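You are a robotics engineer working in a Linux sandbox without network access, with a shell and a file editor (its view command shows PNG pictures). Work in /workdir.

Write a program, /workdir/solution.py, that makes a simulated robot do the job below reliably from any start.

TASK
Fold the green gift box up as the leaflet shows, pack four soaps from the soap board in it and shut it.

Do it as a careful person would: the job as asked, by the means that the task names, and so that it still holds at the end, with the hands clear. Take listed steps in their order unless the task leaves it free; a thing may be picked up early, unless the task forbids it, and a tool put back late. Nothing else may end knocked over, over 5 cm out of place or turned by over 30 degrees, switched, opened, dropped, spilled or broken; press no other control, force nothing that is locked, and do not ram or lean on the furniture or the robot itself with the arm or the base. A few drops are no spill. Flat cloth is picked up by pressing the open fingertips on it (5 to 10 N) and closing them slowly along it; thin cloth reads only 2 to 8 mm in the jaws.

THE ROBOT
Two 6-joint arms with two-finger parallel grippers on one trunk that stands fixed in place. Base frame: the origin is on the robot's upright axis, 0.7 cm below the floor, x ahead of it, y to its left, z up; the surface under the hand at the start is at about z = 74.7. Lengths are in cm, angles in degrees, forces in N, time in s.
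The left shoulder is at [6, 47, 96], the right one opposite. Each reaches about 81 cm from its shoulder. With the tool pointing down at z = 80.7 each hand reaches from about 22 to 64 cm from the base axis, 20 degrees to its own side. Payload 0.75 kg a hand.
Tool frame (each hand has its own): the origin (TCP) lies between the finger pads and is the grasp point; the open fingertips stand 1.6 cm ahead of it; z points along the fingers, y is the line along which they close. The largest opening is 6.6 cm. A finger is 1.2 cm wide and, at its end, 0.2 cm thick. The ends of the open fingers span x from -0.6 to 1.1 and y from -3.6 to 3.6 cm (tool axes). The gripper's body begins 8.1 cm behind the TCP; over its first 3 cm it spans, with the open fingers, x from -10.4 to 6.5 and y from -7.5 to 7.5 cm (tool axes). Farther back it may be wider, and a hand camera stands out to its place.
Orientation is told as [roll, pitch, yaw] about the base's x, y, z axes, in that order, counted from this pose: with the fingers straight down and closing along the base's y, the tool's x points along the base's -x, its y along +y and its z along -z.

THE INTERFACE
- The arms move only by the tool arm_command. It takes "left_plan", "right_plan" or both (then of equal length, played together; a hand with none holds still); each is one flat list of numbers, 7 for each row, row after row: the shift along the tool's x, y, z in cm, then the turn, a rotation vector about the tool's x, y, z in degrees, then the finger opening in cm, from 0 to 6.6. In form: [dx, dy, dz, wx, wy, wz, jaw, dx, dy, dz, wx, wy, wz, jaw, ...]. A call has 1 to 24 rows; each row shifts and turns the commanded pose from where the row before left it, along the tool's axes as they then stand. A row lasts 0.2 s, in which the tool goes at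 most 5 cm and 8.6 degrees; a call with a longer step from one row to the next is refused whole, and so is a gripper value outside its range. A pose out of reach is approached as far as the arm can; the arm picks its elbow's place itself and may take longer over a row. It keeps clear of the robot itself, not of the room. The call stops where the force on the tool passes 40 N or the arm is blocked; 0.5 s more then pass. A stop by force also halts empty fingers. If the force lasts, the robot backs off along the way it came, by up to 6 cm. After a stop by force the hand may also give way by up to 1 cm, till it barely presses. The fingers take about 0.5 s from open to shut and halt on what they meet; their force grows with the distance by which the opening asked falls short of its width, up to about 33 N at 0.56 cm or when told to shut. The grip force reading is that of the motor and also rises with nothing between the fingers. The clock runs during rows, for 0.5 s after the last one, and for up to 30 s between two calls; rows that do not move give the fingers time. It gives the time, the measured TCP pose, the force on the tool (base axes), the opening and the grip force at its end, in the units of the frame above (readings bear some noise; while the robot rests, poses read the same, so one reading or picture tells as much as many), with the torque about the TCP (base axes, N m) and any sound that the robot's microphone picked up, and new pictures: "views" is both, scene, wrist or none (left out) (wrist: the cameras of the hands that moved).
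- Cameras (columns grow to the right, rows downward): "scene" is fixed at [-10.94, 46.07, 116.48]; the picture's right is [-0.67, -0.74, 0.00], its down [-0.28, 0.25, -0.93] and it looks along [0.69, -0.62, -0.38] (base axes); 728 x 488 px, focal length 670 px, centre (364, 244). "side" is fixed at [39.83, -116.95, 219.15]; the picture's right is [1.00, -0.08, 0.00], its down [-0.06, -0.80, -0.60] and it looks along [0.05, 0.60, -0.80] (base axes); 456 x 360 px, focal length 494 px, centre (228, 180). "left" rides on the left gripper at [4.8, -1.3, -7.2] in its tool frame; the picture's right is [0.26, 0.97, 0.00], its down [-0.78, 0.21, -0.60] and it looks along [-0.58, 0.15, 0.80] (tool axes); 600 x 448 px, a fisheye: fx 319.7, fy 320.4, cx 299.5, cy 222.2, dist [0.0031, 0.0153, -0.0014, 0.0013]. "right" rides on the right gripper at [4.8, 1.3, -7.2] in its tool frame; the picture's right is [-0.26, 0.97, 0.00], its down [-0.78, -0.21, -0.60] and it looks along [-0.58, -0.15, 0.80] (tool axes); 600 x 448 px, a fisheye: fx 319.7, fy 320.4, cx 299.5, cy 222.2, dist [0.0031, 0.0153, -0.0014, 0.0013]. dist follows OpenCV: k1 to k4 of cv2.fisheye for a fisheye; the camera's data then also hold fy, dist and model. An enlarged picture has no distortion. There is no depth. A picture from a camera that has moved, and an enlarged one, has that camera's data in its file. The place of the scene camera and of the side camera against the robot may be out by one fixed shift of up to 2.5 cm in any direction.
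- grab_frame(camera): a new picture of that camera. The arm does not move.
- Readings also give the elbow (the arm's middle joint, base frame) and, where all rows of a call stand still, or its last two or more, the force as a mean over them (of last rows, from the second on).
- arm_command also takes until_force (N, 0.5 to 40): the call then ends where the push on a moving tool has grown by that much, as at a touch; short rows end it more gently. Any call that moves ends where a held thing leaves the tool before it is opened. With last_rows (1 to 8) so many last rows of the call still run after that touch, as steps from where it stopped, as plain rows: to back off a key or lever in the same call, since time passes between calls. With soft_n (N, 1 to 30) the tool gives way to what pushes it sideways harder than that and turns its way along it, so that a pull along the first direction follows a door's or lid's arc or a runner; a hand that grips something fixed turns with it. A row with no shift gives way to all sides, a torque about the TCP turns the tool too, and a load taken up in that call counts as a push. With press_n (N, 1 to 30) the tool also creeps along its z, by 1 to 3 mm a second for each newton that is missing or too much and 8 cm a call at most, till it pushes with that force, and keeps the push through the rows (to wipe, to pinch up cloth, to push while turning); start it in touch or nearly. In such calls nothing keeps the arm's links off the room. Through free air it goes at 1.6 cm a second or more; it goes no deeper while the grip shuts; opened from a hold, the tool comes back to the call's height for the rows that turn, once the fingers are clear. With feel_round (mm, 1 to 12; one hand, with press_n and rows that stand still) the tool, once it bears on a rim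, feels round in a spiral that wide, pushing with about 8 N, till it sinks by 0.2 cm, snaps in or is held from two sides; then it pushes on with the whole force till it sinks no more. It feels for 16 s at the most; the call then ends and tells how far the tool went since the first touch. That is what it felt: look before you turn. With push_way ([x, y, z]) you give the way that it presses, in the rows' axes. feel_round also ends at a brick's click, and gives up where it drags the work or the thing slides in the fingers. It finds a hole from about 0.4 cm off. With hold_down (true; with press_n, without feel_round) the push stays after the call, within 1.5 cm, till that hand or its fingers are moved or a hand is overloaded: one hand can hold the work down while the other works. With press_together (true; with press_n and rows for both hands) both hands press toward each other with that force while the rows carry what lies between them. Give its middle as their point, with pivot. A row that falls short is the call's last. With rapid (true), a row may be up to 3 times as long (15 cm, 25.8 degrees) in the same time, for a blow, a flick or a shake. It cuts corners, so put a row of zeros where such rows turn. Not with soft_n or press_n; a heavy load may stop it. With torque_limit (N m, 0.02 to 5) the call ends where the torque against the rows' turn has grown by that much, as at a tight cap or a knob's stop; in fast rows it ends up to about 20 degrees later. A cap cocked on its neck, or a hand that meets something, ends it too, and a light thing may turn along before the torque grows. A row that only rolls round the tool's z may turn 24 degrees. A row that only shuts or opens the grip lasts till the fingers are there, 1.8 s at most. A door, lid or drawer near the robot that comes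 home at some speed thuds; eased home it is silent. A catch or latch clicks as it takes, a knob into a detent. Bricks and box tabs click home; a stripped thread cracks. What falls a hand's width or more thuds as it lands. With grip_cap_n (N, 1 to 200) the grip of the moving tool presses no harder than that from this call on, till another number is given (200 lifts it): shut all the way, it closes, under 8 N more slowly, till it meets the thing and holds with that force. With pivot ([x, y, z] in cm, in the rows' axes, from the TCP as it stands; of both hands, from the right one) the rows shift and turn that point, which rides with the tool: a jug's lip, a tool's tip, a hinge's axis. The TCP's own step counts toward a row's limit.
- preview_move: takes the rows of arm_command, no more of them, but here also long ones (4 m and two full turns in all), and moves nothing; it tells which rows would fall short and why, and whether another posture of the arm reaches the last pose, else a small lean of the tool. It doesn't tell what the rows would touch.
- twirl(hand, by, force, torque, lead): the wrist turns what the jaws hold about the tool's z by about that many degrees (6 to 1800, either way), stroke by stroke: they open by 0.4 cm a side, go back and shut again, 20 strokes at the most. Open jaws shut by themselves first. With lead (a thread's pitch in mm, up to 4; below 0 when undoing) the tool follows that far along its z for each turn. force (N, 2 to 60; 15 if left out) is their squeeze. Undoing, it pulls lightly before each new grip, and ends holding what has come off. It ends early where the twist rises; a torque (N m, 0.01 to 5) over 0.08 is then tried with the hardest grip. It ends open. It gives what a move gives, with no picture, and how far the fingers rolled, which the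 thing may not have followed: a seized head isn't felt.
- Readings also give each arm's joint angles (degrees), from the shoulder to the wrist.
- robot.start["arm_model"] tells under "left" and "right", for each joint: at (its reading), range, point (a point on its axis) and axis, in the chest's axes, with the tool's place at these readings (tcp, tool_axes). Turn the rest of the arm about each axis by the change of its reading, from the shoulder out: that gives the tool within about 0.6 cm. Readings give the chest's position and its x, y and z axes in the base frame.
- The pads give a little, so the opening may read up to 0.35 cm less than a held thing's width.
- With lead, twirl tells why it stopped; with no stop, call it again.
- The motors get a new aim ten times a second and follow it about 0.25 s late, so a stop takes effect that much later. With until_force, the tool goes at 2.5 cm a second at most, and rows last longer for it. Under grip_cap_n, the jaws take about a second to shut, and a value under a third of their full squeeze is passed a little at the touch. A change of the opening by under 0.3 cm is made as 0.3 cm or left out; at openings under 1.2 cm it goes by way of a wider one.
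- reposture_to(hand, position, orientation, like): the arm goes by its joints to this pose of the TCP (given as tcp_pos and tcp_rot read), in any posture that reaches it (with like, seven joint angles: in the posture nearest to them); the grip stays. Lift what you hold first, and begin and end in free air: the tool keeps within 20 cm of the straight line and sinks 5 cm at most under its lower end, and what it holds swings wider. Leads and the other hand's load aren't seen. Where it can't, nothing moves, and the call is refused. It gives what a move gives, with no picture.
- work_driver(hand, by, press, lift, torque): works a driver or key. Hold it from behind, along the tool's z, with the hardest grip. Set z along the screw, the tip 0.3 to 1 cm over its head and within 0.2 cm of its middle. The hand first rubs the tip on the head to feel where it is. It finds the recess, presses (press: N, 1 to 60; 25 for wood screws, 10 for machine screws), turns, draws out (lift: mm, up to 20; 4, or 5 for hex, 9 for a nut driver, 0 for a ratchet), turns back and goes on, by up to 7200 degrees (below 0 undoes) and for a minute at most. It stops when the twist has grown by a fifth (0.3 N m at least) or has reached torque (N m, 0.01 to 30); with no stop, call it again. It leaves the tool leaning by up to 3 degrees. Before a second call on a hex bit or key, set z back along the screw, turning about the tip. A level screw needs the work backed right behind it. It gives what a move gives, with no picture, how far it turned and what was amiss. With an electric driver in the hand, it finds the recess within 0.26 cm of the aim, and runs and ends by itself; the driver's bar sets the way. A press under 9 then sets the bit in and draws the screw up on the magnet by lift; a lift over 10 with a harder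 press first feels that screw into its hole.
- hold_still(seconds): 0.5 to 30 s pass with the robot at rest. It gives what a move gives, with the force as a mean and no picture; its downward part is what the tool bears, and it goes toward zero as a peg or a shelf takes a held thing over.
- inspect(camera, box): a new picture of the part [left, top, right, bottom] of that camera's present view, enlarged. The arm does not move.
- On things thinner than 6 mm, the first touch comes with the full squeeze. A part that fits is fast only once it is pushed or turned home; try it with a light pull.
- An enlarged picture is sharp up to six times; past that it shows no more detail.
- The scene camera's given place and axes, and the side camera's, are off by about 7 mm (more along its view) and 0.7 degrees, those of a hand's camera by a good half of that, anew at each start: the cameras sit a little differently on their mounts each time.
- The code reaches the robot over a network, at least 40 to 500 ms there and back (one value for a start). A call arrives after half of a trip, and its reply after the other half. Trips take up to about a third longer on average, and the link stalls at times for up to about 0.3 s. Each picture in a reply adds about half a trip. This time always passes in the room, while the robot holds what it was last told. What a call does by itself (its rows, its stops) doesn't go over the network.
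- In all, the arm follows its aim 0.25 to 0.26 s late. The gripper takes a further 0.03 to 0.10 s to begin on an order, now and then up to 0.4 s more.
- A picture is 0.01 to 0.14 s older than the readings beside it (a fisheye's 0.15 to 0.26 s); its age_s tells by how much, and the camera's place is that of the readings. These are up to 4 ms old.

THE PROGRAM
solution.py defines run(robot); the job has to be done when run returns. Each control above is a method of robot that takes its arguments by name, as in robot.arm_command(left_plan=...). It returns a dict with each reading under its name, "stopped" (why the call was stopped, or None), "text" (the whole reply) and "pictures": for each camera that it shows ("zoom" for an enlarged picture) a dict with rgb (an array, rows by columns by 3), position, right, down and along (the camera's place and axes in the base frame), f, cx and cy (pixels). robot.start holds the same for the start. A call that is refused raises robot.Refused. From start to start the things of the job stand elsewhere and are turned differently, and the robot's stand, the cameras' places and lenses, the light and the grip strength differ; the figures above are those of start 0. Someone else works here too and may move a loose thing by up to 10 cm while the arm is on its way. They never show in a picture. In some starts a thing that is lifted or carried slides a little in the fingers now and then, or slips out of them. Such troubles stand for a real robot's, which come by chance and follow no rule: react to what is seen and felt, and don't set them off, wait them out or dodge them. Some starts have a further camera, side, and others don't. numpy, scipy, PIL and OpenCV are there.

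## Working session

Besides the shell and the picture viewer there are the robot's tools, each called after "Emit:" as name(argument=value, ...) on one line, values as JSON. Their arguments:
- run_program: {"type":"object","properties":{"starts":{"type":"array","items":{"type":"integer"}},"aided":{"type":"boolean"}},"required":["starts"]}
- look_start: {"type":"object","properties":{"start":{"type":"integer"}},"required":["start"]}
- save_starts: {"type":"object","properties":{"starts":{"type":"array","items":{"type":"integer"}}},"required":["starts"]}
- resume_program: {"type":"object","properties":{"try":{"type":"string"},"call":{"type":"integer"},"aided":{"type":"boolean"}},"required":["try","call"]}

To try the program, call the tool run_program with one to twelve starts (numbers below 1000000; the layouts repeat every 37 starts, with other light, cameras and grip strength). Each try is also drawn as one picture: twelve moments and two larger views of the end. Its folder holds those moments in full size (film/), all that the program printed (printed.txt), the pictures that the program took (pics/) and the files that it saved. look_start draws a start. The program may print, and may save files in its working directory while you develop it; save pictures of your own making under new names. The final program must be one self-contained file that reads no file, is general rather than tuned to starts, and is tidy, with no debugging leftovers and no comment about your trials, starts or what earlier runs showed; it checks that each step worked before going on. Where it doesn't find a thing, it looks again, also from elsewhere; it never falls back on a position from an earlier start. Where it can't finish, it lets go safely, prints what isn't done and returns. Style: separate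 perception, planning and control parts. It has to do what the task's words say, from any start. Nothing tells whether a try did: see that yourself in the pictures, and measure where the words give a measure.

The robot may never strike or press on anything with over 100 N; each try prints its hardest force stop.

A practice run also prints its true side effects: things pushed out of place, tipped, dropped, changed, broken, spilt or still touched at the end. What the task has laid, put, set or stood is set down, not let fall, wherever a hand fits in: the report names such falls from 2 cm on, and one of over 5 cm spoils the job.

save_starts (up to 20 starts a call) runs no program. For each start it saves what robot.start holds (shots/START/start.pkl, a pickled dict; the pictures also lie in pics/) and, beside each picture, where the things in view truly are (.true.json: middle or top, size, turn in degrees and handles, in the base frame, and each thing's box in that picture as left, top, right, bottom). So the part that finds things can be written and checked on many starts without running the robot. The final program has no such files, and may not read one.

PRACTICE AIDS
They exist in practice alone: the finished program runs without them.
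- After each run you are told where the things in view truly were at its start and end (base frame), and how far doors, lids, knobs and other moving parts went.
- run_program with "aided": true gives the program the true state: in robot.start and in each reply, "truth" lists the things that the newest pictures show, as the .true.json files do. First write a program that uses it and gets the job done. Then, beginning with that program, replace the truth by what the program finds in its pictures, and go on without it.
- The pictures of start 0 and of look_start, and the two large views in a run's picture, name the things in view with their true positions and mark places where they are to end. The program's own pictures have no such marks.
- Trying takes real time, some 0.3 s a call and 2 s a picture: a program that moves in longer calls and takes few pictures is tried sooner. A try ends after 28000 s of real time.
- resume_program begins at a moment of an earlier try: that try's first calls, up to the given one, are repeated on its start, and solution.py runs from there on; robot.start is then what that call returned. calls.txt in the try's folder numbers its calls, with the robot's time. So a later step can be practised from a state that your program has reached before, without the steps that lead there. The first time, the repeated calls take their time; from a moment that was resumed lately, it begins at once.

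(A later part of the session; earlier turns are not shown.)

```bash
        push = force * (back > 80) * ahead(sind(back + lid), cosd(back + lid))
        return touch(leaning(-EY, lean) @ upright(flip * EY), tip, flip, 5.4 if lid < 57 else v / cosd(lean), push)

    back, lid = min(box.folds["back"], 70), min(box.folds["lid"], 45)
    before, end = way(back, lid, 2.2), way(90, 90, force=0)
    return [Phase([moved(shift(0, -4, 4), before), before], touching=False),
            Phase([way(back, lid), way(70, lid + 4), way(89, lid + 6), way(89, 50), way(89, 58), way(89, 58)], 0.8),
            Phase([way(89, 66), way(89, 74), way(89, 74)], 0.5),
            Phase([way(89, 82), way(90, 90), way(90, 90)], 0.5),
            Phase([end, moved(shift(0, -3, 9), end)])]


def tuck_flap(box, flip, lean):
    """Stand before the front wall as a stop, then bend the flap in and lead it behind the inner wall."""
    R = leaning(EY, 45 + lean) @ upright(flip * EX)

    def way(v, z):
        return touch(R, ahead(v, z), 0, 3)

    def on_flap(lid, flap, distance=0.4, force=7.0):
        pose_of_flap = box.folded({"back": 89, "lid": lid, "flap": flap}).poses["flap"]
        return touch(R, apply(pose_of_flap, [0, FLAP_Y - 2.8, -distance]), 0, 3, force * ahead(-1, -0.3))

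    lid, flap = np.clip(box.folds["lid"], 56, 66), min(box.folds["flap"], 100)
    return [Phase([way(13, 9), way(9.8, 4)], touching=False),
            Phase([way(8.9, 4)], 0.5),
            Phase([way(13, 6), way(14, 13), on_flap(lid, flap, 4, 0), on_flap(lid, flap, 1.8, 0)], touching=False),
            Phase([on_flap(lid, flap, force=0)] + [on_flap(lid, a) for a in (*np.linspace(flap, 104, 6)[1:], 104)], 0.4),
            Phase([on_flap(a, 104) for a in (68, 72, 76, 76)], 0.4),
            Phase([way(9, 7.2), way(14, 12)], 1)]


def drag_flat(box, point, spin, lean):
    """Press two fingertips on the card, so that it follows them."""
    closing = np.array([cosd(spin), sind(spin), 0])
    R = turn(closing * lean) @ upright(closing)
    place = np.add(point, EZ * (0.1 + 0.6 * abs(sind(lean))))
    on = touch(R, place, 0, 4)
    return [Phase([raised(on, 9), raised(on, 1.2)], touching=False),
            Phase([on, touch(R, place, 0, 4, -EZ * 13)]),
            Phase([on, raised(on, 9)], touching=False)]


def drag_wall(box, name, along, flip, lean):
    """Take a standing wall by its faces."""
    panel, T = PANELS[name], box.poses[name]
    R = T[:3, :3] @ turn(EZ * lean) @ turn(panel.axis * -90) @ upright(flip * panel.outward)
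    held = touch(R, apply(T, panel.pivot + panel.axis * along + panel.outward * 3.3))
    loose = held._replace(jaw=4)
    return [Phase([withdrawn(loose, 8), loose], touching=False),
            Phase([held], grip=12),
            Phase([loose]),
            Phase([withdrawn(loose, 8)], touching=False)]


EOF
cat > src/47_planner.py <<'EOF'
# ======================================================================================
# Planning: which strokes, where the box has to lie for them, and the ways in between
# ======================================================================================

AMPLE = 3.0
COSTS = {"lean": 1 / 90, "ease": 1 / 50, "along": 1 / 40}
FLOOR_CORNERS = np.array(list(product((-7, 7), (-6, 6), (0,))))


class Part:
    """One hand's share of a step: a stroke, with the values that its options may take."""

    def __init__(self, hand, stroke, box, later=(), fingers=True, **options):
        options = {key: value if isinstance(value, list) else [value] for key, value in options.items()}
        box = box.placed(np.eye(4))
        card = np.vstack([box.folded(folds).surface(1.2) for folds in ({}, *later)]) if later is not None else None
        self.hand, self.stroke, self.fingers = hand, stroke, fingers
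        self.choices = [dict(zip(options, values)) for values in product(*options.values())]
        self.keys, self.holds, self.limits, self.merits = [], [], [], []
        for choice in self.choices:
            phases = stroke(box, **choice)
            keys = self._thinned([way for phase in phases for way in phase.ways])
            self.keys.append(keys)
            self.holds.append(phases[1 if len(phases) < 4 else 2].ways[-1])
            self.limits.append(AMPLE if card is None else 3 * min(hand_distance(*key[:2], card, False) for key in keys))
            self.merits.append(max(0.3, 1 - sum(abs(choice[key]) * COSTS[key] for key in choice if key in COSTS)))

    @staticmethod
    def _thinned(ways):
        keys = []
        for way in ways:
            if all(np.dot(separation(way.pose, key.pose), [1, 0.2]) > 2.5 for key in keys):
                keys.append(way)
        return keys + [min(ways, key=lambda way: way.pose[2, 3])]

    def beside(self, holder):
        """The room between each hold of the other hand and each choice of this one."""
        skins = [hand_skin(hold) for hold in holder.holds]
        return np.array([[min(hand_distance(*key[:2], skin) for key in keys) - 1.0 for keys in self.keys]
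                         for skin in skins])

    def rate(self, room, kin, frames):
        """How well each choice would go with the box at each frame; at 0 or below it would not."""
        values = np.tile(np.minimum(self.limits, AMPLE), (len(frames), 1))
        for value, keys in zip(values.T, self.keys):
            for key in keys:
                alive = value > 0
                value[alive] = np.minimum(value[alive], room.spare(kin, frames[alive] @ key.pose, key.jaw, self.fingers))
            alive = np.flatnonzero(value > 0)
            rolls = kin.postures(frames[alive, None] @ np.array([key.pose for key in keys[:-1]]))[0][..., 5]
            value[alive[np.abs(np.diff(rolls)).max(-1, initial=0) > 150]] = -1
        return values * self.merits


class Plan:
    """Parts that follow one another; each hand keeps its last hold while the other one moves."""

    def __init__(self, *parts, supported=True):
        self.parts, self.supported, self.links = parts, supported, {}
        for i, part in enumerate(parts):
            holders = [k for k in range(i) if parts[k].hand != part.hand]
            if holders:
                self.links[i] = holders[-1], part.beside(parts[holders[-1]])

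    def rate(self, room, kins, frames):
        """How well the plan would go at each frame, and the best choice for each part there."""
        values = [part.rate(room, kins[part.hand], frames) for part in self.parts]
        for i, (holder, gaps) in reversed(self.links.items()):
            follow = np.array([np.minimum(values[i], gap).max(1) for gap in gaps]).T
            values[holder] = np.minimum(values[holder], follow + 0.01 * values[holder] * (follow > 0))
        picks = []
        for i, value in enumerate(values):
            holder, gaps = self.links.get(i, (None, None))
            picks.append((value if gaps is None else np.minimum(value, gaps[picks[holder]])).argmax(1))
        total = np.min([value.max(1) for i, value in enumerate(values) if i not in self.links], 0)
        if self.supported:
            total = np.minimum(total, room.support(apply_each(frames, FLOOR_CORNERS)).min(1))
        return total, np.array(picks).T


Move = namedtuple("Move", "hand stroke choice")


class Planner:
    def __init__(self, room, kins):
        self.room, self.kins = room, kins
        self.random = np.random.default_rng(0)

    def choose(self, plans, frame):
        """The value and the moves of the best of the plans, with the box at a frame."""
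        rated = [(*plan.rate(self.room, self.kins, frame[None]), plan) for plan in plans]
        value, picks, plan = max(rated, key=lambda entry: entry[0][0])
        return value[0], [Move(part.hand, part.stroke, part.choices[k]) for part, k in zip(plan.parts, picks[0])]

    def slide_room(self, box, frames):
        """The room that the box has at each of these frames."""
        outline = np.unique(np.round(box.placed(np.eye(4)).outlines(3) * 2), axis=0) / 2
        clearance = np.min([self.room.clearance(apply_each(frames, few)).min(-1) for few in np.array_split(outline, 8)], 0)
        return np.minimum(clearance, self.room.support(apply_each(frames, np.array([[0, -3, 0]])))[..., 0] - 4)

    def station(self, wants, box):
        """The best place for the box to be slid to, for one plan out of each list: its value and the way there."""
        ranges = np.arange(-24, 25, 1.5), np.arange(-36, 37, 2.0), np.arange(-100, 101, 5.0)
        frames = np.tile(np.eye(4), (*map(len, ranges), 1, 1))
        frames[..., :3, :3] = [turn(EZ * yaw) @ box.frame[:3, :3] for yaw in ranges[2]]
        frames[..., :3, 3] = box.frame[:3, 3] + np.stack(np.meshgrid(*ranges[:2], [0], indexing="ij"), -1)
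        here = tuple(len(r) // 2 for r in ranges)
        room = self.slide_room(box, frames)
        toll = np.where(room >= min(0.4, room[here]), 1 + 3 * np.clip(2 - room, 0, 3), np.inf)
        effort = np.full(toll.shape, np.inf)
        effort[here] = 0
        lengths = length(np.moveaxis(np.indices((3, 3, 3)) - 1, 0, -1))
        for _ in range(45):
            effort = np.minimum(effort, ndimage.grey_erosion(effort, structure=1 - lengths, mode="nearest") + toll)
        cells = np.argwhere(np.isfinite(effort))
        cells = cells[np.argsort(effort[tuple(cells.T)], kind="stable")]
        best = -np.inf, -np.inf, here
        for few in np.array_split(cells, len(cells) // 1500 + 1):
            few = tuple(few.T)
            discount = 1 / (1 + effort[few] / 40)
            if AMPLE * discount[0] < best[0]:
                break
            values = np.min([np.max([plan.rate(self.room, self.kins, frames[few])[0] for plan in plans], 0)
                             for plans in wants], 0)
            k = (values * discount).argmax()
            best = max(best, (values[k] * discount[k], values[k], tuple(axis[k] for axis in few)))
        path = [best[2]]
        while path[-1] != here:
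            around = np.clip(np.argwhere(lengths > 0) - 1 + path[-1], 0, np.subtract(toll.shape, 1))
            costs = effort[tuple(around.T)] + lengths[lengths > 0]
            path.append(tuple(around[costs.argmin()]))
        return best[1], [frames[cell] for cell in path[::-1]]

    def leg(self, box, path, parts):
        """The longest straight start of a path along which one of the parts can drag the box: its move and frames."""
        least = self.slide_room(box, np.array(path)).min()
        for end in path[:0:-1]:
            frames = np.array([blend(path[0], end, t) for t in np.linspace(0, 1, 9)])
            if end is not path[1] and self.slide_room(box, frames).min() < min(least, 1):
                continue
            value, part = max(((p.rate(self.room, self.kins[p.hand], frames).min(0), p) for p in parts),
                              key=lambda entry: entry[0].max())
            if value.max() > 0.3:
                return Move(part.hand, part.stroke, part.choices[value.argmax()]), frames
        return None, None

    def route(self, hand, start, goal, things):
        """Waypoints through free air from one waypoint to another, clear of the room and of these points."""
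        kin, jaw = self.kins[hand], max(start.jaw, goal.jaw)

        def room_at(poses):
            near = min(hand_distance(T, opening, things) for T in poses for opening in {start.jaw, goal.jaw})
            return min(near - 0.5, self.room.spare(kin, np.array(poses), jaw).min() + 1)

        def above(T, height):
            q = kin.solve(shift(z=max(0, self.room.table + height - T[2, 3])) @ T)
            return np.maximum(q, [-360, -360, min(kin.crook + 22, kin.solve(T)[2]), -360, -360, -360])

        wanted, routes = min(2.5, room_at([start.pose, goal.pose]) - 0.3), []
        for height in (0, 12, 17, 23, 30, 36):
            a, b = above(start.pose, height), above(goal.pose, height)
            shares = np.linspace(0, 1, int(max(np.abs(b - a).max() / 7, separation(start.pose, goal.pose)[0] / 3)) + 2)
            poses = [kin.forward(above(kin.forward(a + (b - a) * t), height)) for t in shares]
            climbs = [blend(A, B, t) for A, B in ((start.pose, poses[0]), (goal.pose, poses[-1])) for t in (0.3, 0.6)]
            ways = [Way(T, start.jaw + (goal.jaw - start.jaw) * t) for T, t in zip(poses, shares)]
            routes.append((room_at(poses + climbs), ways + [goal]))
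            if routes[-1][0] >= wanted:
                break
        return max(routes, key=lambda entry: entry[0])[1]

    def vantages(self, hand, mount, targets, distances, height, count):
        """Poses, as unlike as may be, from which a hand's camera looks at one of the targets."""
        kin, poses, draw = self.kins[hand], [], self.random.uniform
        for _ in range(1500):
            R = leaning([*self.random.normal(size=2), 0], draw(0, 55)) @ turn(EZ * draw(-180, 180)) @ DOWN
            sight = R @ mount[:3, 2]
            place = self.random.choice(targets) - sight * draw(*distances) - R @ mount[:3, 3]
            if sight[2] < -0.5 and place[2] > self.room.table + height:
                poses.append(pose(R, place))
        poses = np.reshape(poses, (-1, 4, 4))
        q = kin.postures(poses)[0]
        good = (self.room.spare(kin, poses, WIDE) > 3) & (np.abs(q[:, 3]) < 60) & (np.abs(q[:, 5]) < 130)
        poses, q = poses[good], q[good] * [2, 2, 1, 1, 1, 0.5]
        picks = [0] if len(q) else []
        while 0 < len(picks) < min(count, len(q)):
            picks.append(length(q[:, None] - q[picks]).min(1).argmax())
        return [poses[k] for k in sorted(picks, key=lambda k: q[k, 5])]


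EOF
cat > src/60_driver.py <<'EOF'
class Driver:
    """Sends waypoints to the robot and keeps its readings."""

    def __init__(self, robot):
        self.robot = robot
        self.arms = {hand: Arm(robot.start, hand) for hand in HANDS}
        self.cameras = {name: Camera(picture, self.arms.get(name)) for name, picture in robot.start["pictures"].items()}
        self.wrenches = {hand: np.zeros(6) for hand in HANDS}
        self.clicks = 0

    def _note(self, reply):
        for arm in self.arms.values():
            arm.read(reply)
        self.clicks += sum(line.count("click") for line in reply["text"].splitlines() if line.startswith("heard"))
        return reply

    def view(self, name):
        return View(self.cameras[name], self._note(self.robot.grab_frame(camera=name))["pictures"][name])

    def wait(self, seconds):
        self._note(self.robot.hold_still(seconds=seconds))

    def way(self, hand):
        """The waypoint that a hand was last sent to."""
        return Way(self.arms[hand].goal, self.arms[hand].jaw, self.wrenches[hand])

    def _send(self, hand, rows, grip):
        for first in range(0, len(rows), 24):
            order = {hand + "_plan": [x for row in rows[first:first + 24] for x in row]}
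            reply = self._note(self.robot.arm_command(**order, **({"grip_cap_n": grip} if grip else {})))
            if reply["stopped"] or "out of reach" in reply["text"]:
                self.arms[hand].resynchronise()
                self.wrenches[hand] = np.zeros(6)
                return False
        return True

    def set_jaw(self, hand, jaw, grip=None):
        """Move the fingers alone, and wait until they are there."""
        self.arms[hand].jaw = float(jaw)
        return self._send(hand, [[0, 0, 0, 0, 0, 0, float(jaw)]], grip)

    def move(self, hand, ways, step=2.5, grip=None, touching=True):
        """Go through the waypoints; False if the robot stopped on the way."""
        arm, rows, last = self.arms[hand], [], self.way(hand)
        for way in ways:
            distance, angle = separation(last.pose, way.pose)
            count = int(max(distance / step, angle / 8)) + 1
            for t in np.arange(1, count + 1) / count:
                rows.append(arm.row(arm.kin.solve(blend(last.pose, way.pose, t)), last.jaw + (way.jaw - last.jaw) * t,
                                    last.wrench + (way.wrench - last.wrench) * t))
            last = way
        self.wrenches[hand] = last.wrench
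        done = self._send(hand, rows, grip)
        if done and not touching:
            arm.learn()
        return done

    def play(self, hand, phase):
        if len(phase.ways) == 1 and max(separation(self.arms[hand].goal, phase.ways[0].pose)) < 0.01:
            done = self.set_jaw(hand, phase.ways[0].jaw, phase.grip)
        else:
            done = self.move(hand, phase.ways, phase.step, phase.grip, phase.touching)
        if done and phase.pause:
            self.wait(phase.pause)
        return done

    def bear_down(self, hand, force):
        """Raise a hand's push until it reads this force."""
        for _ in range(4):
            way, missing = self.way(hand), force - self.arms[hand].force[2]
            if missing < 2 or not 0 < -way.wrench[2] < 55:
                break
            self.move(hand, [way._replace(wrench=way.wrench * (1 - min(missing + 2, 12) / way.wrench[2]))] * 2)

    def back_off(self, hand):
        """Stop pushing, loosen the fingers and leave along the tool's axis."""
        arm = self.arms[hand]
        loose = Way(shift(z=0.3) @ arm.pose, min(WIDE, arm.gap + 2) if arm.gap > 0.1 else 0.0)
        self.move(hand, [loose._replace(jaw=min(WIDE, arm.gap))] + [loose] * 3)
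        self.move(hand, [withdrawn(raised(loose, 2), 7)], 1.5, touching=False)


EOF
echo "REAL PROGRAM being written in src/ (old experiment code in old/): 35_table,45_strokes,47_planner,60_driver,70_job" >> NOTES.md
```

```text
(no output)
```

```bash
cd /workdir && ls && ls src dev old && wc -l src/* && cat mk.sh l.sh && cat src/10_geometry.py src/20_box.py
```

```text
__pycache__
dev
geo0.py
l.sh
m.sh
mk.sh
mont.py
old
pics
r.sh
rect0.py
runs
shots
solution.py
src
start0
summ.py
top0.py
z.sh
dev:
cal1.pkl
cal1.py
cal2.py
cal3.py
cal4.py
dry.py
e.py
fit1.py
lib0.py
load.py
s.py
x.py

old:
s.py
src
x.py

src:
10_geometry.py
20_box.py
30_vision.py
35_table.py
40_room.py
45_strokes.py
47_planner.py
50_arm.py
60_driver.py
  172 src/10_geometry.py
  129 src/20_box.py
  290 src/30_vision.py
   65 src/35_table.py
  105 src/40_room.py
  217 src/45_strokes.py
  189 src/47_planner.py
   94 src/50_arm.py
   82 src/60_driver.py
 1343 total
#!/bin/bash
cd /workdir; cat "$@" > solution.py; python3 -m py_compile solution.py
#!/bin/bash
cd /workdir; D=$(ls -d runs/* | tail -1); echo $D; sed 's/\[ */[/g; s/  */ /g; s/\b0\././g' $D/log.txt | cut -c1-${1:-200}; tail -5 $D/printed.txt
from collections import namedtuple
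from itertools import product

import cv2
import numpy as np
from scipy import ndimage
from scipy.spatial import ConvexHull
from scipy.spatial.transform import Rotation

# ======================================================================================
# Geometry (cm and degrees; a pose is a 4 x 4 matrix)
# ======================================================================================

EX, EY, EZ = np.eye(3)
DOWN = np.diag([-1.0, 1.0, -1.0])
HANDS = ("left", "right")


def sind(a):
    return np.sin(np.radians(a))


def cosd(a):
    return np.cos(np.radians(a))


def atand(y, x):
    return np.degrees(np.arctan2(y, x))


def wrap(a):
    return (a + 180.0) % 360.0 - 180.0


def length(v):
    return np.linalg.norm(v, axis=-1)


def unit(v):
    v = np.asarray(v, float)
    return v / (length(v)[..., None] + 1e-12)


def turn(vector):
    """Rotation matrix of a rotation vector."""
    x, y, z = np.radians(vector)
    angle = (x * x + y * y + z * z) ** 0.5 + 1e-12
    k = np.array([[0, -z, y], [z, 0, -x], [-y, x, 0]]) / angle
    return np.eye(3) + np.sin(angle) * k + (1 - np.cos(angle)) * k @ k


def turn_vector(rotation):
    return Rotation.from_matrix(rotation).as_rotvec(degrees=True)


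def pose(rotation=None, place=(0, 0, 0)):
    T = np.eye(4)
    if rotation is not None:
        T[:3, :3] = rotation
    T[:3, 3] = place
    return T


def shift(x=0.0, y=0.0, z=0.0):
    return pose(None, (x, y, z))


def flat_pose(x, y, yaw, z=0.0):
    return pose(turn(EZ * yaw), (x, y, z))


def yaw_of(T):
    return atand(T[1, 0], T[0, 0])


def about(point, vector):
    """The rigid motion that turns by a rotation vector about a point."""
    R = turn(vector)
    return pose(R, np.asarray(point) - R @ point)


def inverse(T):
    return pose(T[:3, :3].T, -T[:3, :3].T @ T[:3, 3])


def apply(T, points):
    return np.asarray(points, float) @ T[:3, :3].T + T[:3, 3]


def apply_each(poses, points):
    return points @ np.swapaxes(poses[..., :3, :3], -1, -2) + poses[..., None, :3, 3]


def blend(A, B, t):
    R = A[:3, :3] @ turn(turn_vector(A[:3, :3].T @ B[:3, :3]) * t)
    return pose(R, A[:3, 3] * (1 - t) + B[:3, 3] * t)


def separation(A, B):
    """Distance and angle between two poses."""
    cosine = (np.trace(A[:3, :3].T @ B[:3, :3]) - 1) / 2
    return length(A[:3, 3] - B[:3, 3]), np.degrees(np.arccos(np.clip(cosine, -1, 1)))


class Kinematics:
    """One six-joint arm. Joint angles are counted as for the right arm."""

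    JOINTS = [0, 1, 3, 4, 5, 6]

    def __init__(self, start, hand):
        model = start["arm_model"][hand]
        points = np.array(model["point"])
        self.sign = np.array([1, 1, 1, 1, 1, 1] if hand == "right" else [-1, 1, 1, -1, 1, -1])
        self.limits = np.sort(np.array(model["range"])[self.JOINTS] * self.sign[:, None])
        self.shoulder = points[1] + np.round(start["chest position"], 1)
        upper = points[3] - points[1]
        self.upper = length(upper)
        self.fore = length(points[5] - points[3])
        self.hand = length(points[5] - model["tcp"])
        heading = model["at"][0] * self.sign[0]
        self.crook = atand(upper @ turn(EZ * heading)[:, 0], upper[2]) - model["at"][1]

    def links(self, q):
        """Tool pose, elbow, wrist and the six joint axes."""
        waist = turn(EZ * q[0])
        lean = q[1] + self.crook
        elbow = self.shoulder + waist @ [sind(lean), 0, cosd(lean)] * self.upper
        fore = waist @ turn(EY * (q[1] + q[2]))
        wrist = elbow + fore[:, 2] * self.fore
        rolled = fore @ turn(EZ * q[3])
        tool = rolled @ turn(EY * q[4]) @ turn(EZ * q[5])
        axes = np.array([EZ, waist[:, 1], waist[:, 1], fore[:, 2], rolled[:, 1], tool[:, 2]])
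        return pose(tool, wrist + tool[:, 2] * self.hand), elbow, wrist, axes

    def forward(self, q):
        return self.links(q)[0]

    def jacobian(self, q):
        """Shift of the TCP and turn of the tool for one degree of each joint."""
        T, elbow, wrist, axes = self.links(q)
        centres = np.array([self.shoulder, self.shoulder, elbow, wrist, wrist, wrist])
        return np.c_[np.radians(np.cross(axes, T[:3, 3] - centres)), axes].T

    def postures(self, poses):
        """Joint angles, with the wrist bent downward, and the reach to spare for any number of poses."""
        d = poses[..., :3, 3] - poses[..., :3, 2] * self.hand - self.shoulder
        cosine = (length(d) ** 2 - self.upper ** 2 - self.fore ** 2) / (2 * self.upper * self.fore)
        bend = np.degrees(np.arccos(np.clip(cosine, -1, 1)))
        lean = atand(length(d[..., :2]), d[..., 2]) - atand(self.fore * sind(bend), self.upper + self.fore * cosd(bend))
        heading = atand(d[..., 1], d[..., 0])
        x, y, z = np.moveaxis(poses[..., :3, :3], (-2, -1), (0, 1))
        x, y = x * cosd(heading) + y * sind(heading), y * cosd(heading) - x * sind(heading)
        x, z = x * cosd(lean + bend) - z * sind(lean + bend), x * sind(lean + bend) + z * cosd(lean + bend)
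        wrist = atand(y[2], x[2]), atand(np.hypot(x[2], y[2]), z[2]), atand(z[1], -z[0])
        q = np.stack([heading, lean - self.crook, bend + self.crook, *wrist], -1)
        return q, self.upper + self.fore - length(d)

    def solve(self, T):
        return self.postures(T)[0]


class Solid:
    """A convex body, given by its corners."""

    def __init__(self, corners):
        self.corners = np.array(list(corners), float)
        self.planes = np.unique(np.round(ConvexHull(self.corners).equations, 3), axis=0)

    def distance(self, points):
        return (np.tensordot(self.planes[:, :3], points, (1, -1)).T + self.planes[:, 3]).T.max(0)


# ======================================================================================
# The gift box: panels and creases, as they lie in the flat blank
# ======================================================================================
# The box's frame is in the middle of its floor: x runs along the front wall, y towards it.

CARD = 0.3
SIDE_X, EAR_Y, FRONT_Y, WALL = 9.65, 7.82, 8.15, 5.52
INNER_Y, WING_X, FLAP_Y = 14.33, 9.15, -29.0
SOAP = np.array([6.8, 4.4, 2.0])


class Panel:
    """A convex piece of card, hinged to its parent. Its cut edge is an open polyline."""

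    def __init__(self, name, parent, pivot, outward, corners, cuts=None):
        self.name, self.parent = name, parent
        self.pivot, self.outward = np.r_[pivot, 0.0], np.r_[outward, 0.0]
        self.axis = np.cross(self.outward, EZ)
        self.corners = np.array(corners, float)
        self.middle = self.corners.mean(0)
        self.normals = self._normals(self.corners, np.roll(self.corners, -1, 0))
        self.bounds = (self.normals * self.corners).sum(1)
        self.cuts = [np.array(c, float) for c in ([corners] if cuts is None else cuts)]

    def _normals(self, starts, ends):
        normals = unit(ends - starts)[:, ::-1] * [1, -1]
        return normals * np.sign(((starts - self.middle) * normals).sum())

    def outside(self, points):
        """How far points of the panel's plane lie outside its outline."""
        return (points[..., :2] @ self.normals.T - self.bounds).max(-1)

    def rim(self, step):
        """Points along the cut edges and the crease, with their outward directions."""
        points, normals = [], []
        for line in self.cuts + ([self.corners[[-1, 0]]] if self.parent else []):
            for a, b, normal in zip(line, line[1:], self._normals(line[:-1], line[1:])):
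                count = int(length(b - a) / step - 0.5)
                points += list(np.linspace(a, b, count + 2)[1:-1])
                normals += [normal] * count
        return np.reshape(points, (-1, 2)), np.reshape(normals, (-1, 2))

    def outline(self, step):
        """Points all round the panel."""
        sides = zip(self.corners, np.roll(self.corners, -1, 0))
        points = np.vstack([np.linspace(a, b, int(length(b - a) / step) + 1, endpoint=False) for a, b in sides])
        return np.c_[points, np.zeros(len(points))]

    def surface(self, step):
        """Points spread over the panel."""
        low, high = self.corners.min(0) + 0.25, self.corners.max(0) - 0.25
        axes = [np.linspace(a, b, int((b - a) / step + 1.7)) for a, b in zip(low, high)]
        points = np.stack(np.meshgrid(*axes, [0.0]), -1).reshape(-1, 3)
        return points[self.outside(points) < 0.1]


def make_panels():
    def strip(name, parent, y0, y1, half):
        corners = [(half, y0), (half, y1), (-half, y1), (-half, y0)]
        return Panel(name, parent, (0, y0), (0, np.sign(y1 - y0)), corners, [corners[:2], corners[2:]])

    def mirrored(half):
        return half + [(-x, y) for x, y in half[::-1]]

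    top = FRONT_Y + WALL
    inner = [(9.36, INNER_Y), (9.08, 19.68)]
    tabs = [(6.95, 19.68), (6.95, 19.98), (3.8, 19.98), (3.8, 19.68)]
    panels = [
        Panel("floor", None, (0, 0), (0, 1), mirrored([(SIDE_X, -FRONT_Y), (SIDE_X, FRONT_Y)]), []),
        strip("front", "floor", FRONT_Y, top, 9.8),
        strip("top", "front", top, INNER_Y, 9.4),
        Panel("inner", "top", (0, INNER_Y), (0, 1), mirrored(inner), [mirrored(inner + tabs)]),
        strip("back", "floor", -FRONT_Y, -top, 9.6),
        Panel("lid", "back", (0, -top), (0, -1), mirrored([(WING_X, -top), (WING_X, FLAP_Y)]), []),
        Panel("flap", "lid", (0, FLAP_Y), (0, -1), mirrored([(8.62, FLAP_Y), (7.48, -33.5)]))]
    side = np.array([(SIDE_X, -7.85), (15.11, -7.85), (15.11, 7.85), (SIDE_X, 7.85)])
    ear = np.array([(9.97, EAR_Y), (9.97, 13.82), (13.91, 13.82), (14.92, 11.82), (14.92, EAR_Y)])
    wing = np.array([(WING_X, -14.3), (9.9, -14.42), (10.9, -14.95), (11.86, -16.0), (12.88, -17.6),
                     (13.79, -19.45), (13.79, -26.4), (WING_X, -28.2)])
    for s in (-1, 1):
        panels.append(Panel(("side", s), "floor", (s * SIDE_X, 0), (s, 0), side * [s, 1]))
        panels.append(Panel(("wing", s), "lid", (s * WING_X, -22.9), (s, 0), wing * [s, 1]))
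        panels += [Panel(("ear", s, t), ("side", s), (s * 12.45, t * EAR_Y), (0, t), ear * [s, t]) for t in (-1, 1)]
    return {p.name: p for p in panels}


PANELS = make_panels()
CREASES = [name for name in PANELS if name != "floor"]


def lineage(name):
    """The creases between the floor and a panel."""
    return [] if name == "floor" else [name] + lineage(PANELS[name].parent)


class Box:
    """Where the box is and how far each crease is folded."""

    def __init__(self, frame, folds=None):
        self.frame = frame
        self.folds = {**dict.fromkeys(CREASES, 0.0), **(folds or {})}
        self.poses = {"floor": frame}
        for name in CREASES:
            p = PANELS[name]
            self.poses[name] = self.poses[p.parent] @ about(p.pivot, p.axis * self.folds[name])

    def folded(self, folds):
        return Box(self.frame, {**self.folds, **folds})

    def placed(self, frame):
        return Box(frame, self.folds)

    def surface(self, step):
        return np.vstack([apply(T, PANELS[name].surface(step)) for name, T in self.poses.items()])

    def outlines(self, step):
        return np.vstack([apply(T, PANELS[name].outline(step)) for name, T in self.poses.items()])

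    def hides(self, points, eye):
        """Which points the card hides from an eye."""
        hidden = np.zeros(len(points), bool)
        for name, T in self.poses.items():
            local, viewer = apply(inverse(T), points), apply(inverse(T), eye)
            share = local[:, 2] / (local[:, 2] - viewer[2] + 1e-9)
            crossing = local + share[:, None] * (viewer - local)
            hidden |= (share > 0) & (share < 1) & (PANELS[name].outside(crossing) < 0.15)
        return hidden
```

```bash
cd /workdir && cat src/30_vision.py src/35_table.py
```

```text
# ======================================================================================
# Perception: cameras
# ======================================================================================

class Camera:
    """A camera's mount, with the corrections that calibration has found.

    The first six corrections shift and turn the camera on its mount; the last six are
    the offsets of the joint encoders of the arm that carries it.
    """

    def __init__(self, picture, arm=None):
        axes = np.array([picture[k] for k in ("right", "down", "along")]).T
        given = pose(Rotation.from_matrix(axes).as_matrix(), picture["position"])
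        self.arm = arm
        self.mount = inverse(arm.reading) @ given if arm else given
        self.gain, self.wood = np.ones(3, np.float32), np.array([0.1, -0.25])
        self.correction = self.usual = np.zeros(12)
        self.doubt = np.array([0.3] * 6 + [0.7, 0.5, 0.5, 2.5, 2.5, 2.5] if arm else [1.5] * 3 + [0.6] * 9)

    def on_mount(self):
        return self.mount @ pose(turn(self.correction[3:6]), self.correction[:3])

    def correct(self, correction):
        self.correction = correction
        if self.arm:
            self.arm.offset = correction[6:]

    def settle(self):
        """End the calibration. The joint offsets stay free to follow the arm's flex from look to look."""
        self.usual = self.correction
        self.doubt = np.array([0.01] * 6 + [0.25] * 6 if self.arm else [0.04] * 12)


class View:
    """One picture, with the lens and the place from which it was taken."""

    def __init__(self, camera, picture):
        self.camera = camera
        self.joints = camera.arm.joints.copy() if camera.arm else None
        self.focal = np.array([picture["f"], picture.get("fy", picture["f"])])
        self.size = np.array(picture["rgb"].shape[1::-1])
        self.dist = picture["dist"] if picture.get("model") == "fisheye" else None
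        self.centre = np.array([picture["cx"], picture["cy"]]) - (0.5 if self.dist is None else 0)
        self.rgb = cv2.GaussianBlur(np.asarray(picture["rgb"], np.float32), (0, 0), 0.8)
        self._pose = self._correction = None

    @property
    def pose(self):
        if self._correction is not self.camera.correction:
            arm = self.camera.arm
            carrier = arm.kin.forward(self.joints + arm.offset) if arm else np.eye(4)
            self._pose, self._correction = carrier @ self.camera.on_mount(), self.camera.correction
        return self._pose

    @property
    def image(self):
        """The picture without the camera's colour cast."""
        return self.rgb * self.camera.gain

    def scale(self, point):
        """Pixels to a cm at a point."""
        return self.focal[0] / length(point - self.pose[:3, 3])

    def _radius(self, angle):
        return angle * np.polyval([*self.dist[::-1], 1], angle ** 2)

    def project(self, points):
        local = apply(inverse(self.pose), points)
        if self.dist is None:
            return self.centre + self.focal * local[..., :2] / np.maximum(local[..., 2:], 1e-3)
        angle = np.arctan2(length(local[..., :2]), local[..., 2])
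        return self.centre + self.focal * unit(local[..., :2]) * self._radius(angle)[..., None]

    def shows(self, pixels, margin=2):
        inside = ((pixels > margin) & (pixels < self.size - 1 - margin)).all(-1)
        return inside & (length((pixels - self.centre) / self.focal) < 1.08)

    def colours(self, pixels):
        flat = np.asarray(pixels, np.float32).reshape(-1, 2)
        grid = np.resize(flat, (len(flat) // 1024 + 1, 1024, 2))
        found = cv2.remap(self.rgb, grid, None, cv2.INTER_LINEAR).reshape(-1, 3)[:len(flat)]
        return found.reshape(*pixels.shape[:-1], 3) * self.camera.gain * self.shows(pixels)[..., None]

    def sensitivity(self, points, slopes):
        """How measures with these slopes at these points change with the camera's corrections."""
        T = self.pose
        columns = np.zeros((len(points), 12))
        columns[:, :3] = slopes @ T[:3, :3]
        columns[:, 3:6] = np.radians(np.cross(points - T[:3, 3], slopes)) @ T[:3, :3]
        if self.camera.arm:
            kin, q = self.camera.arm.kin, self.joints + self.camera.arm.offset
            levers = np.radians(np.cross(points - kin.forward(q)[:3, 3], slopes))
            columns[:, 6:] = np.c_[slopes, levers] @ kin.jacobian(q)
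        return -columns


def is_green(rgb):
    r, g, b = np.moveaxis(rgb, -1, 0)
    return (g - r > 0.1 * (g + r + 30)) & (g - b > 0.04 * (g + b))


def is_dark(rgb):
    """The robot's own parts, or nothing seen."""
    return (rgb.max(-1) < 75) & ~is_green(rgb)


# ======================================================================================
# Perception: the box
# ======================================================================================

def search_box(views, box, centre, span, turns):
    """The place within a span of a centre at which the box covers most green, and its score."""
    points = box.placed(np.eye(4)).surface(2.5)
    levels, level_of = np.unique(np.round(points[:, 2] / 1.5), return_inverse=True)
    extent = int(span + 38)
    cells = np.arange(-extent, extent + 1.0)
    grid = np.stack(np.meshgrid(cells + centre[0], cells + centre[1], levels * 1.5 + centre[2], indexing="ij"), -1)
    votes, seen = np.zeros(grid.shape[:3]), np.full(grid.shape[:3], 0.3)
    for view in views:
        rgb = view.colours(view.project(grid))
        votes += np.where(is_green(rgb), 1.0, -1.0) * ~is_dark(rgb)
        seen += ~is_dark(rgb)
    votes /= seen
    steps = np.arange(-int(span), int(span) + 1) + extent
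    best = -np.inf, None
    for yaw in turns:
        offsets = np.round(points @ turn(EZ * yaw).T).astype(int)
        score = sum(votes[steps[0] + x:steps[-1] + x + 1, steps[0] + y:steps[-1] + y + 1, level]
                    for (x, y, _), level in zip(offsets, level_of)) / len(points)
        i, j = np.unravel_index(score.argmax(), score.shape)
        if score[i, j] > best[0]:
            best = score[i, j], flat_pose(*grid[steps[i], steps[j], 0, :2], yaw, centre[2])
    return box.placed(best[1]), best[0]


RIMS = {name: panel.rim(0.5) for name, panel in PANELS.items()}
RIM_CREASES = np.vstack([np.tile([c in lineage(name) for c in CREASES], (len(RIMS[name][0]), 1)) for name in PANELS])


def find_steps(view, pixels, ways, reach):
    """How far along each way from each pixel the green ends, where it clearly does."""
    along = np.arange(-reach - 2.5, reach + 2.6, 0.5)
    rgb = view.colours(pixels[:, None] + ways[:, None] * along[:, None])
    green, excess = is_green(rgb), rgb[..., 1] - rgb[..., 0]
    beyond = rgb[:, 10:]
    plain = ~green[:, 10:] & (~is_dark(beyond) | (beyond[..., 0] > 1.35 * beyond[..., 2] + 3))
    drop = (excess[:, 4:-6] - excess[:, 6:-4]) * (green[:, :-10] & plain)
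    along = along[5:-5]
    peak = np.clip((drop * (1 - 0.5 * np.abs(along) / reach)).argmax(1), 1, len(along) - 2)
    before, at, after = (drop[np.arange(len(peak)), peak + k] for k in (-1, 0, 1))
    found = (at > 3) & (at >= np.maximum(before, after)) & (np.minimum(before, after) > 0)
    return along[peak] + 0.25 * (before - after) / np.minimum(before - 2 * at + after, -1e-6), found


def find_edges(view, box, reach, wanted):
    """The wanted rim points near which the view shows an edge: index, place, miss (pixels) and its slope."""
    eye = view.pose[:3, 3]
    points, outward, tangents = [], [], []
    for name, T in box.poses.items():
        places, normals = RIMS[name]
        face = np.sign((eye - T[:3, 3]) @ T[:3, 2]) * CARD / 2
        points.append(apply(T, np.c_[places, np.full(len(places), face)]))
        outward.append(normals @ T[:3, :2].T)
        tangents.append(np.cross(T[:3, 2], outward[-1]))
    points, outward, tangents = (np.vstack(a)[wanted] for a in (points, outward, tangents))
    pixels = view.project(points)
    motion = np.stack([view.project(points + 0.01 * e) - pixels for e in np.eye(3)], -1) / 0.01
    ways = unit(np.einsum("nij,nj->ni", motion, tangents))[:, ::-1] * [1, -1]
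    slopes = np.einsum("ni,nij->nj", ways, motion)
    facing = (slopes * outward).sum(1)
    ways, slopes = ways * np.sign(facing)[:, None], slopes * np.sign(facing)[:, None]
    misses, found = find_steps(view, pixels, ways, reach)
    found &= view.shows(pixels) & (np.abs(facing) > 1.5) & ~box.hides(points, eye)
    return np.flatnonzero(wanted)[found], points[found], misses[found], slopes[found]


def box_sensitivity(box, index, points, slopes):
    """How the misses of rim points change with the box's place, its yaw and its creases."""
    pivots = [(box.frame[:3, 3], EZ)]
    pivots += [(apply(box.poses[c], PANELS[c].pivot), box.poses[c][:3, :3] @ PANELS[c].axis) for c in CREASES]
    turning = np.radians(np.array([np.cross(points - pivot, slopes) @ axis for pivot, axis in pivots]).T)
    turning[:, 1:] *= RIM_CREASES[index]
    return np.c_[slopes, turning]


def rims_beyond(creases):
    return RIM_CREASES[:, [c in creases for c in CREASES]].any(1)


def fit_box(views, box, reaches, loose=None, ignored=(), height_doubt=1e-3):
    """Fit the box's edges and the cameras' corrections to the views.

    loose tells by how many degrees creases may be off; panels beyond the ignored creases
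    are left out. Gives the box and the number of edge points that agree with it.
    """
    cameras = list({id(v.camera): v.camera for v in views}.values())
    first = np.r_[box.frame[:3, 3], yaw_of(box.frame), [box.folds[c] for c in CREASES]]
    doubt = np.r_[1.5, 1.5, height_doubt, 6, [(loose or {}).get(c, 1e-3) for c in CREASES]]
    count = len(first)
    state = np.r_[first, np.ravel([c.correction for c in cameras])]
    first = np.r_[first, np.ravel([c.usual for c in cameras])]
    doubt = np.r_[doubt, np.ravel([c.doubt for c in cameras])]
    for reach in reaches:
        normal, pull, support = np.diag(doubt ** -2.0), (first - state) / doubt ** 2, 0
        for view in views:
            scale = reach if view.camera.arm else max(2.5, reach / 2)
            index, points, misses, slopes = find_edges(view, box, scale, ~rims_beyond(ignored))
            J = np.zeros((len(misses), len(state)))
            J[:, :count] = box_sensitivity(box, index, points, slopes)
            J[:, count + 12 * cameras.index(view.camera) + np.arange(12)] = view.sensitivity(points, slopes)
            weights = 1 / (1 + (4 * misses / scale) ** 2) ** 1.5 / (0.3 * scale) ** 2
            normal += J.T @ (J * weights[:, None])
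            pull += J.T @ (misses * weights)
            support += int((np.abs(misses) < 1.5).sum())
        state = state + np.linalg.solve(normal, pull)
        box = Box(flat_pose(*state[:2], state[3], state[2]), dict(zip(CREASES, state[4:count])))
        for camera, correction in zip(cameras, state[count:].reshape(-1, 12)):
            camera.correct(correction)
    return box, support


OUTLINES = {name: panel.outline(1.5) for name, panel in PANELS.items()}


def silhouette(view, box, names=PANELS):
    mask = np.zeros(view.size[::-1], np.uint8)
    for name in names:
        pixels = np.clip(view.project(apply(box.poses[name], OUTLINES[name])), -5000, 5000)
        cv2.fillPoly(mask, [np.round(pixels * 8).astype(np.int32)], 1, shift=3)
    return mask > 0


def green_votes(view):
    """1 where a view shows card, -1 where it shows something else and 0 where it cannot tell."""
    image = view.image
    green = cv2.morphologyEx(is_green(image).astype(np.uint8), cv2.MORPH_CLOSE, np.ones((5, 5), np.uint8))
    return np.where(green, 1, np.where(is_dark(image), 0, -1)).astype(np.int8)


def read_crease(votes, box, crease, low, high):
    """The box with that angle of one crease at which silhouette and edges agree best with the views."""
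    moving = [name for name in PANELS if crease in lineage(name)]
    guesses = [box.folded({crease: angle}) for angle in np.arange(low, high + 1, 3.0)]
    scores = np.array([-abs(guess.folds[crease] - box.folds[crease]) / 20 for guess in guesses])
    for view, vote in votes.items():
        vote = vote * ~silhouette(view, box, set(PANELS) - set(moving))
        scale = view.scale(apply(box.poses[crease], PANELS[crease].pivot))
        for i, guess in enumerate(guesses):
            scores[i] += vote[silhouette(view, guess, moving)].sum() / scale ** 2
            scores[i] += 0.3 * len(find_edges(view, guess, max(1.5, 0.2 * scale), rims_beyond([crease]))[0])
    return guesses[scores.argmax()]


def agreement(votes, box):
    """The share of the box's silhouettes that shows card."""
    seen = np.concatenate([vote[silhouette(view, box)] for view, vote in votes.items()])
    return (seen > 0).sum() / ((seen != 0).sum() + 100)


def track_box(views, box, changed):
    """Find the box again, or None. changed gives the range of each crease whose angle is open."""
    votes = {view: green_votes(view) for view in views}
    loose = {c: 2.5 for c in CREASES if c in changed or (box.folds[c] > 4 and c != "top")}
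    for moved_far in (False, True):
        for view in views:
            view.camera.correct(view.camera.usual)
        guess = box
        if moved_far:
            guess, _ = search_box(views, box, box.frame[:3, 3], 16, yaw_of(box.frame) + np.arange(-45, 46, 3))
        guess, _ = fit_box(views, guess, (30, 18, 10, 6), ignored=changed)
        for crease in list(changed) * min(2, len(changed)):
            guess = read_crease(votes, guess, crease, *changed[crease])
        guess, support = fit_box(views, guess, (8, 5, 3, 3), loose)
        if support >= 25 and agreement(votes, guess) > 0.88:
            return guess
    for view in views:
        view.camera.correct(view.camera.usual)
    return None


def find_blank(views, centre, span):
    """Find the flat blank and calibrate the cameras on it, or None."""
    box, score = search_box(views, Box(np.eye(4)), centre, span, np.arange(0, 360, 4.0))
    if score < 0.4:
        return None
    balance_colours(views, box)
    return fit_box(views, box, (50, 40, 30, 20, 12, 8, 4, 3, 3), height_doubt=1.0)[0]


# ======================================================================================
# Perception: the table and what stands on it
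# ======================================================================================

MAP_CORNER, MAP_SHAPE = np.array([0, -95, 0]), (96, 181, 36)
AROUND_BLANK = np.vstack([np.c_[places + 3 * normals, np.zeros(len(places))] for places, normals in RIMS.values()])


def tint(rgb):
    """Red and blue against green, which shade does not change."""
    return np.log((rgb[..., [0, 2]] + 2) / (rgb[..., [1]] + 2))


def tints_at_blank(views, box):
    """The tint of the table round the flat blank and that of the card, or None where too little is seen."""
    wood = np.vstack([view.colours(view.project(apply(box.frame, AROUND_BLANK))) for view in views])
    card = np.vstack([view.colours(view.project(box.surface(1.0))) for view in views])
    wood, card = wood[~is_dark(wood) & ~is_green(wood)], card[is_green(card)]
    if min(len(wood), len(card)) < 30:
        return None
    return np.median(tint(wood), 0), np.median(tint(card), 0)


def balance_colours(views, box):
    """Set each camera's gains so that table and card lie alike on either side of the test for green."""
    for camera in {view.camera for view in views}:
        tints = tints_at_blank([view for view in views if view.camera is camera], box)
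        if tints:
            change = [-0.2, -0.25] - np.mean(tints, 0)
            camera.gain[[0, 2]] *= np.exp(change)
            camera.wood = tints[0] + change


def shows_wood(view):
    image = cv2.GaussianBlur(view.image, (0, 0), 1.0)
    wood = (length((tint(image) - view.camera.wood) / [0.09, 0.13]) < 1) & (image[..., 1] > 35)
    return cv2.morphologyEx(wood.astype(np.uint8), cv2.MORPH_OPEN, np.ones((7, 7), np.uint8)) > 0


def carve(views, masks, points):
    """How many views show their mask through each point."""
    count = np.zeros(points.shape[:-1], int)
    for view, mask in zip(views, masks):
        pixels = view.project(points)
        columns, rows = np.moveaxis(np.clip(np.round(pixels), 0, view.size - 1).astype(int), -1, 0)
        count += mask[rows, columns] & view.shows(pixels)
    return count


def map_table(views, blank):
    """Maps, in cells of 1 cm, of where the table is and of how high things may stand on it."""
    cells = np.moveaxis(np.indices(MAP_SHAPE), 0, -1) + MAP_CORNER + EZ * (blank.frame[2, 3] - CARD / 2)
    woods = [shows_wood(view) for view in views]
    grounds = [wood | ndimage.binary_dilation(silhouette(view, blank) & is_green(view.image), iterations=4)
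               for view, wood in zip(views, woods)]
    free = carve(views, grounds, cells) > 0
    patches, _ = ndimage.label(ndimage.binary_opening(free[..., 0], iterations=2))
    bare = (patches == np.bincount(patches[patches > 0]).argmax()) & (carve(views, woods, cells[:, :, 0]) > 1)
    hull = cv2.convexHull(np.argwhere(ndimage.binary_opening(bare, iterations=2))[:, ::-1].astype(np.int32))
    top = cv2.fillConvexPoly(np.zeros(MAP_SHAPE[:2], np.uint8), hull, 1) > 0
    free[..., 28:] = True
    before_table = ~np.maximum.accumulate(ndimage.binary_erosion(top, iterations=2), 0) & top.any(0)
    return top, np.where(before_table, 0, free.argmax(-1))
```

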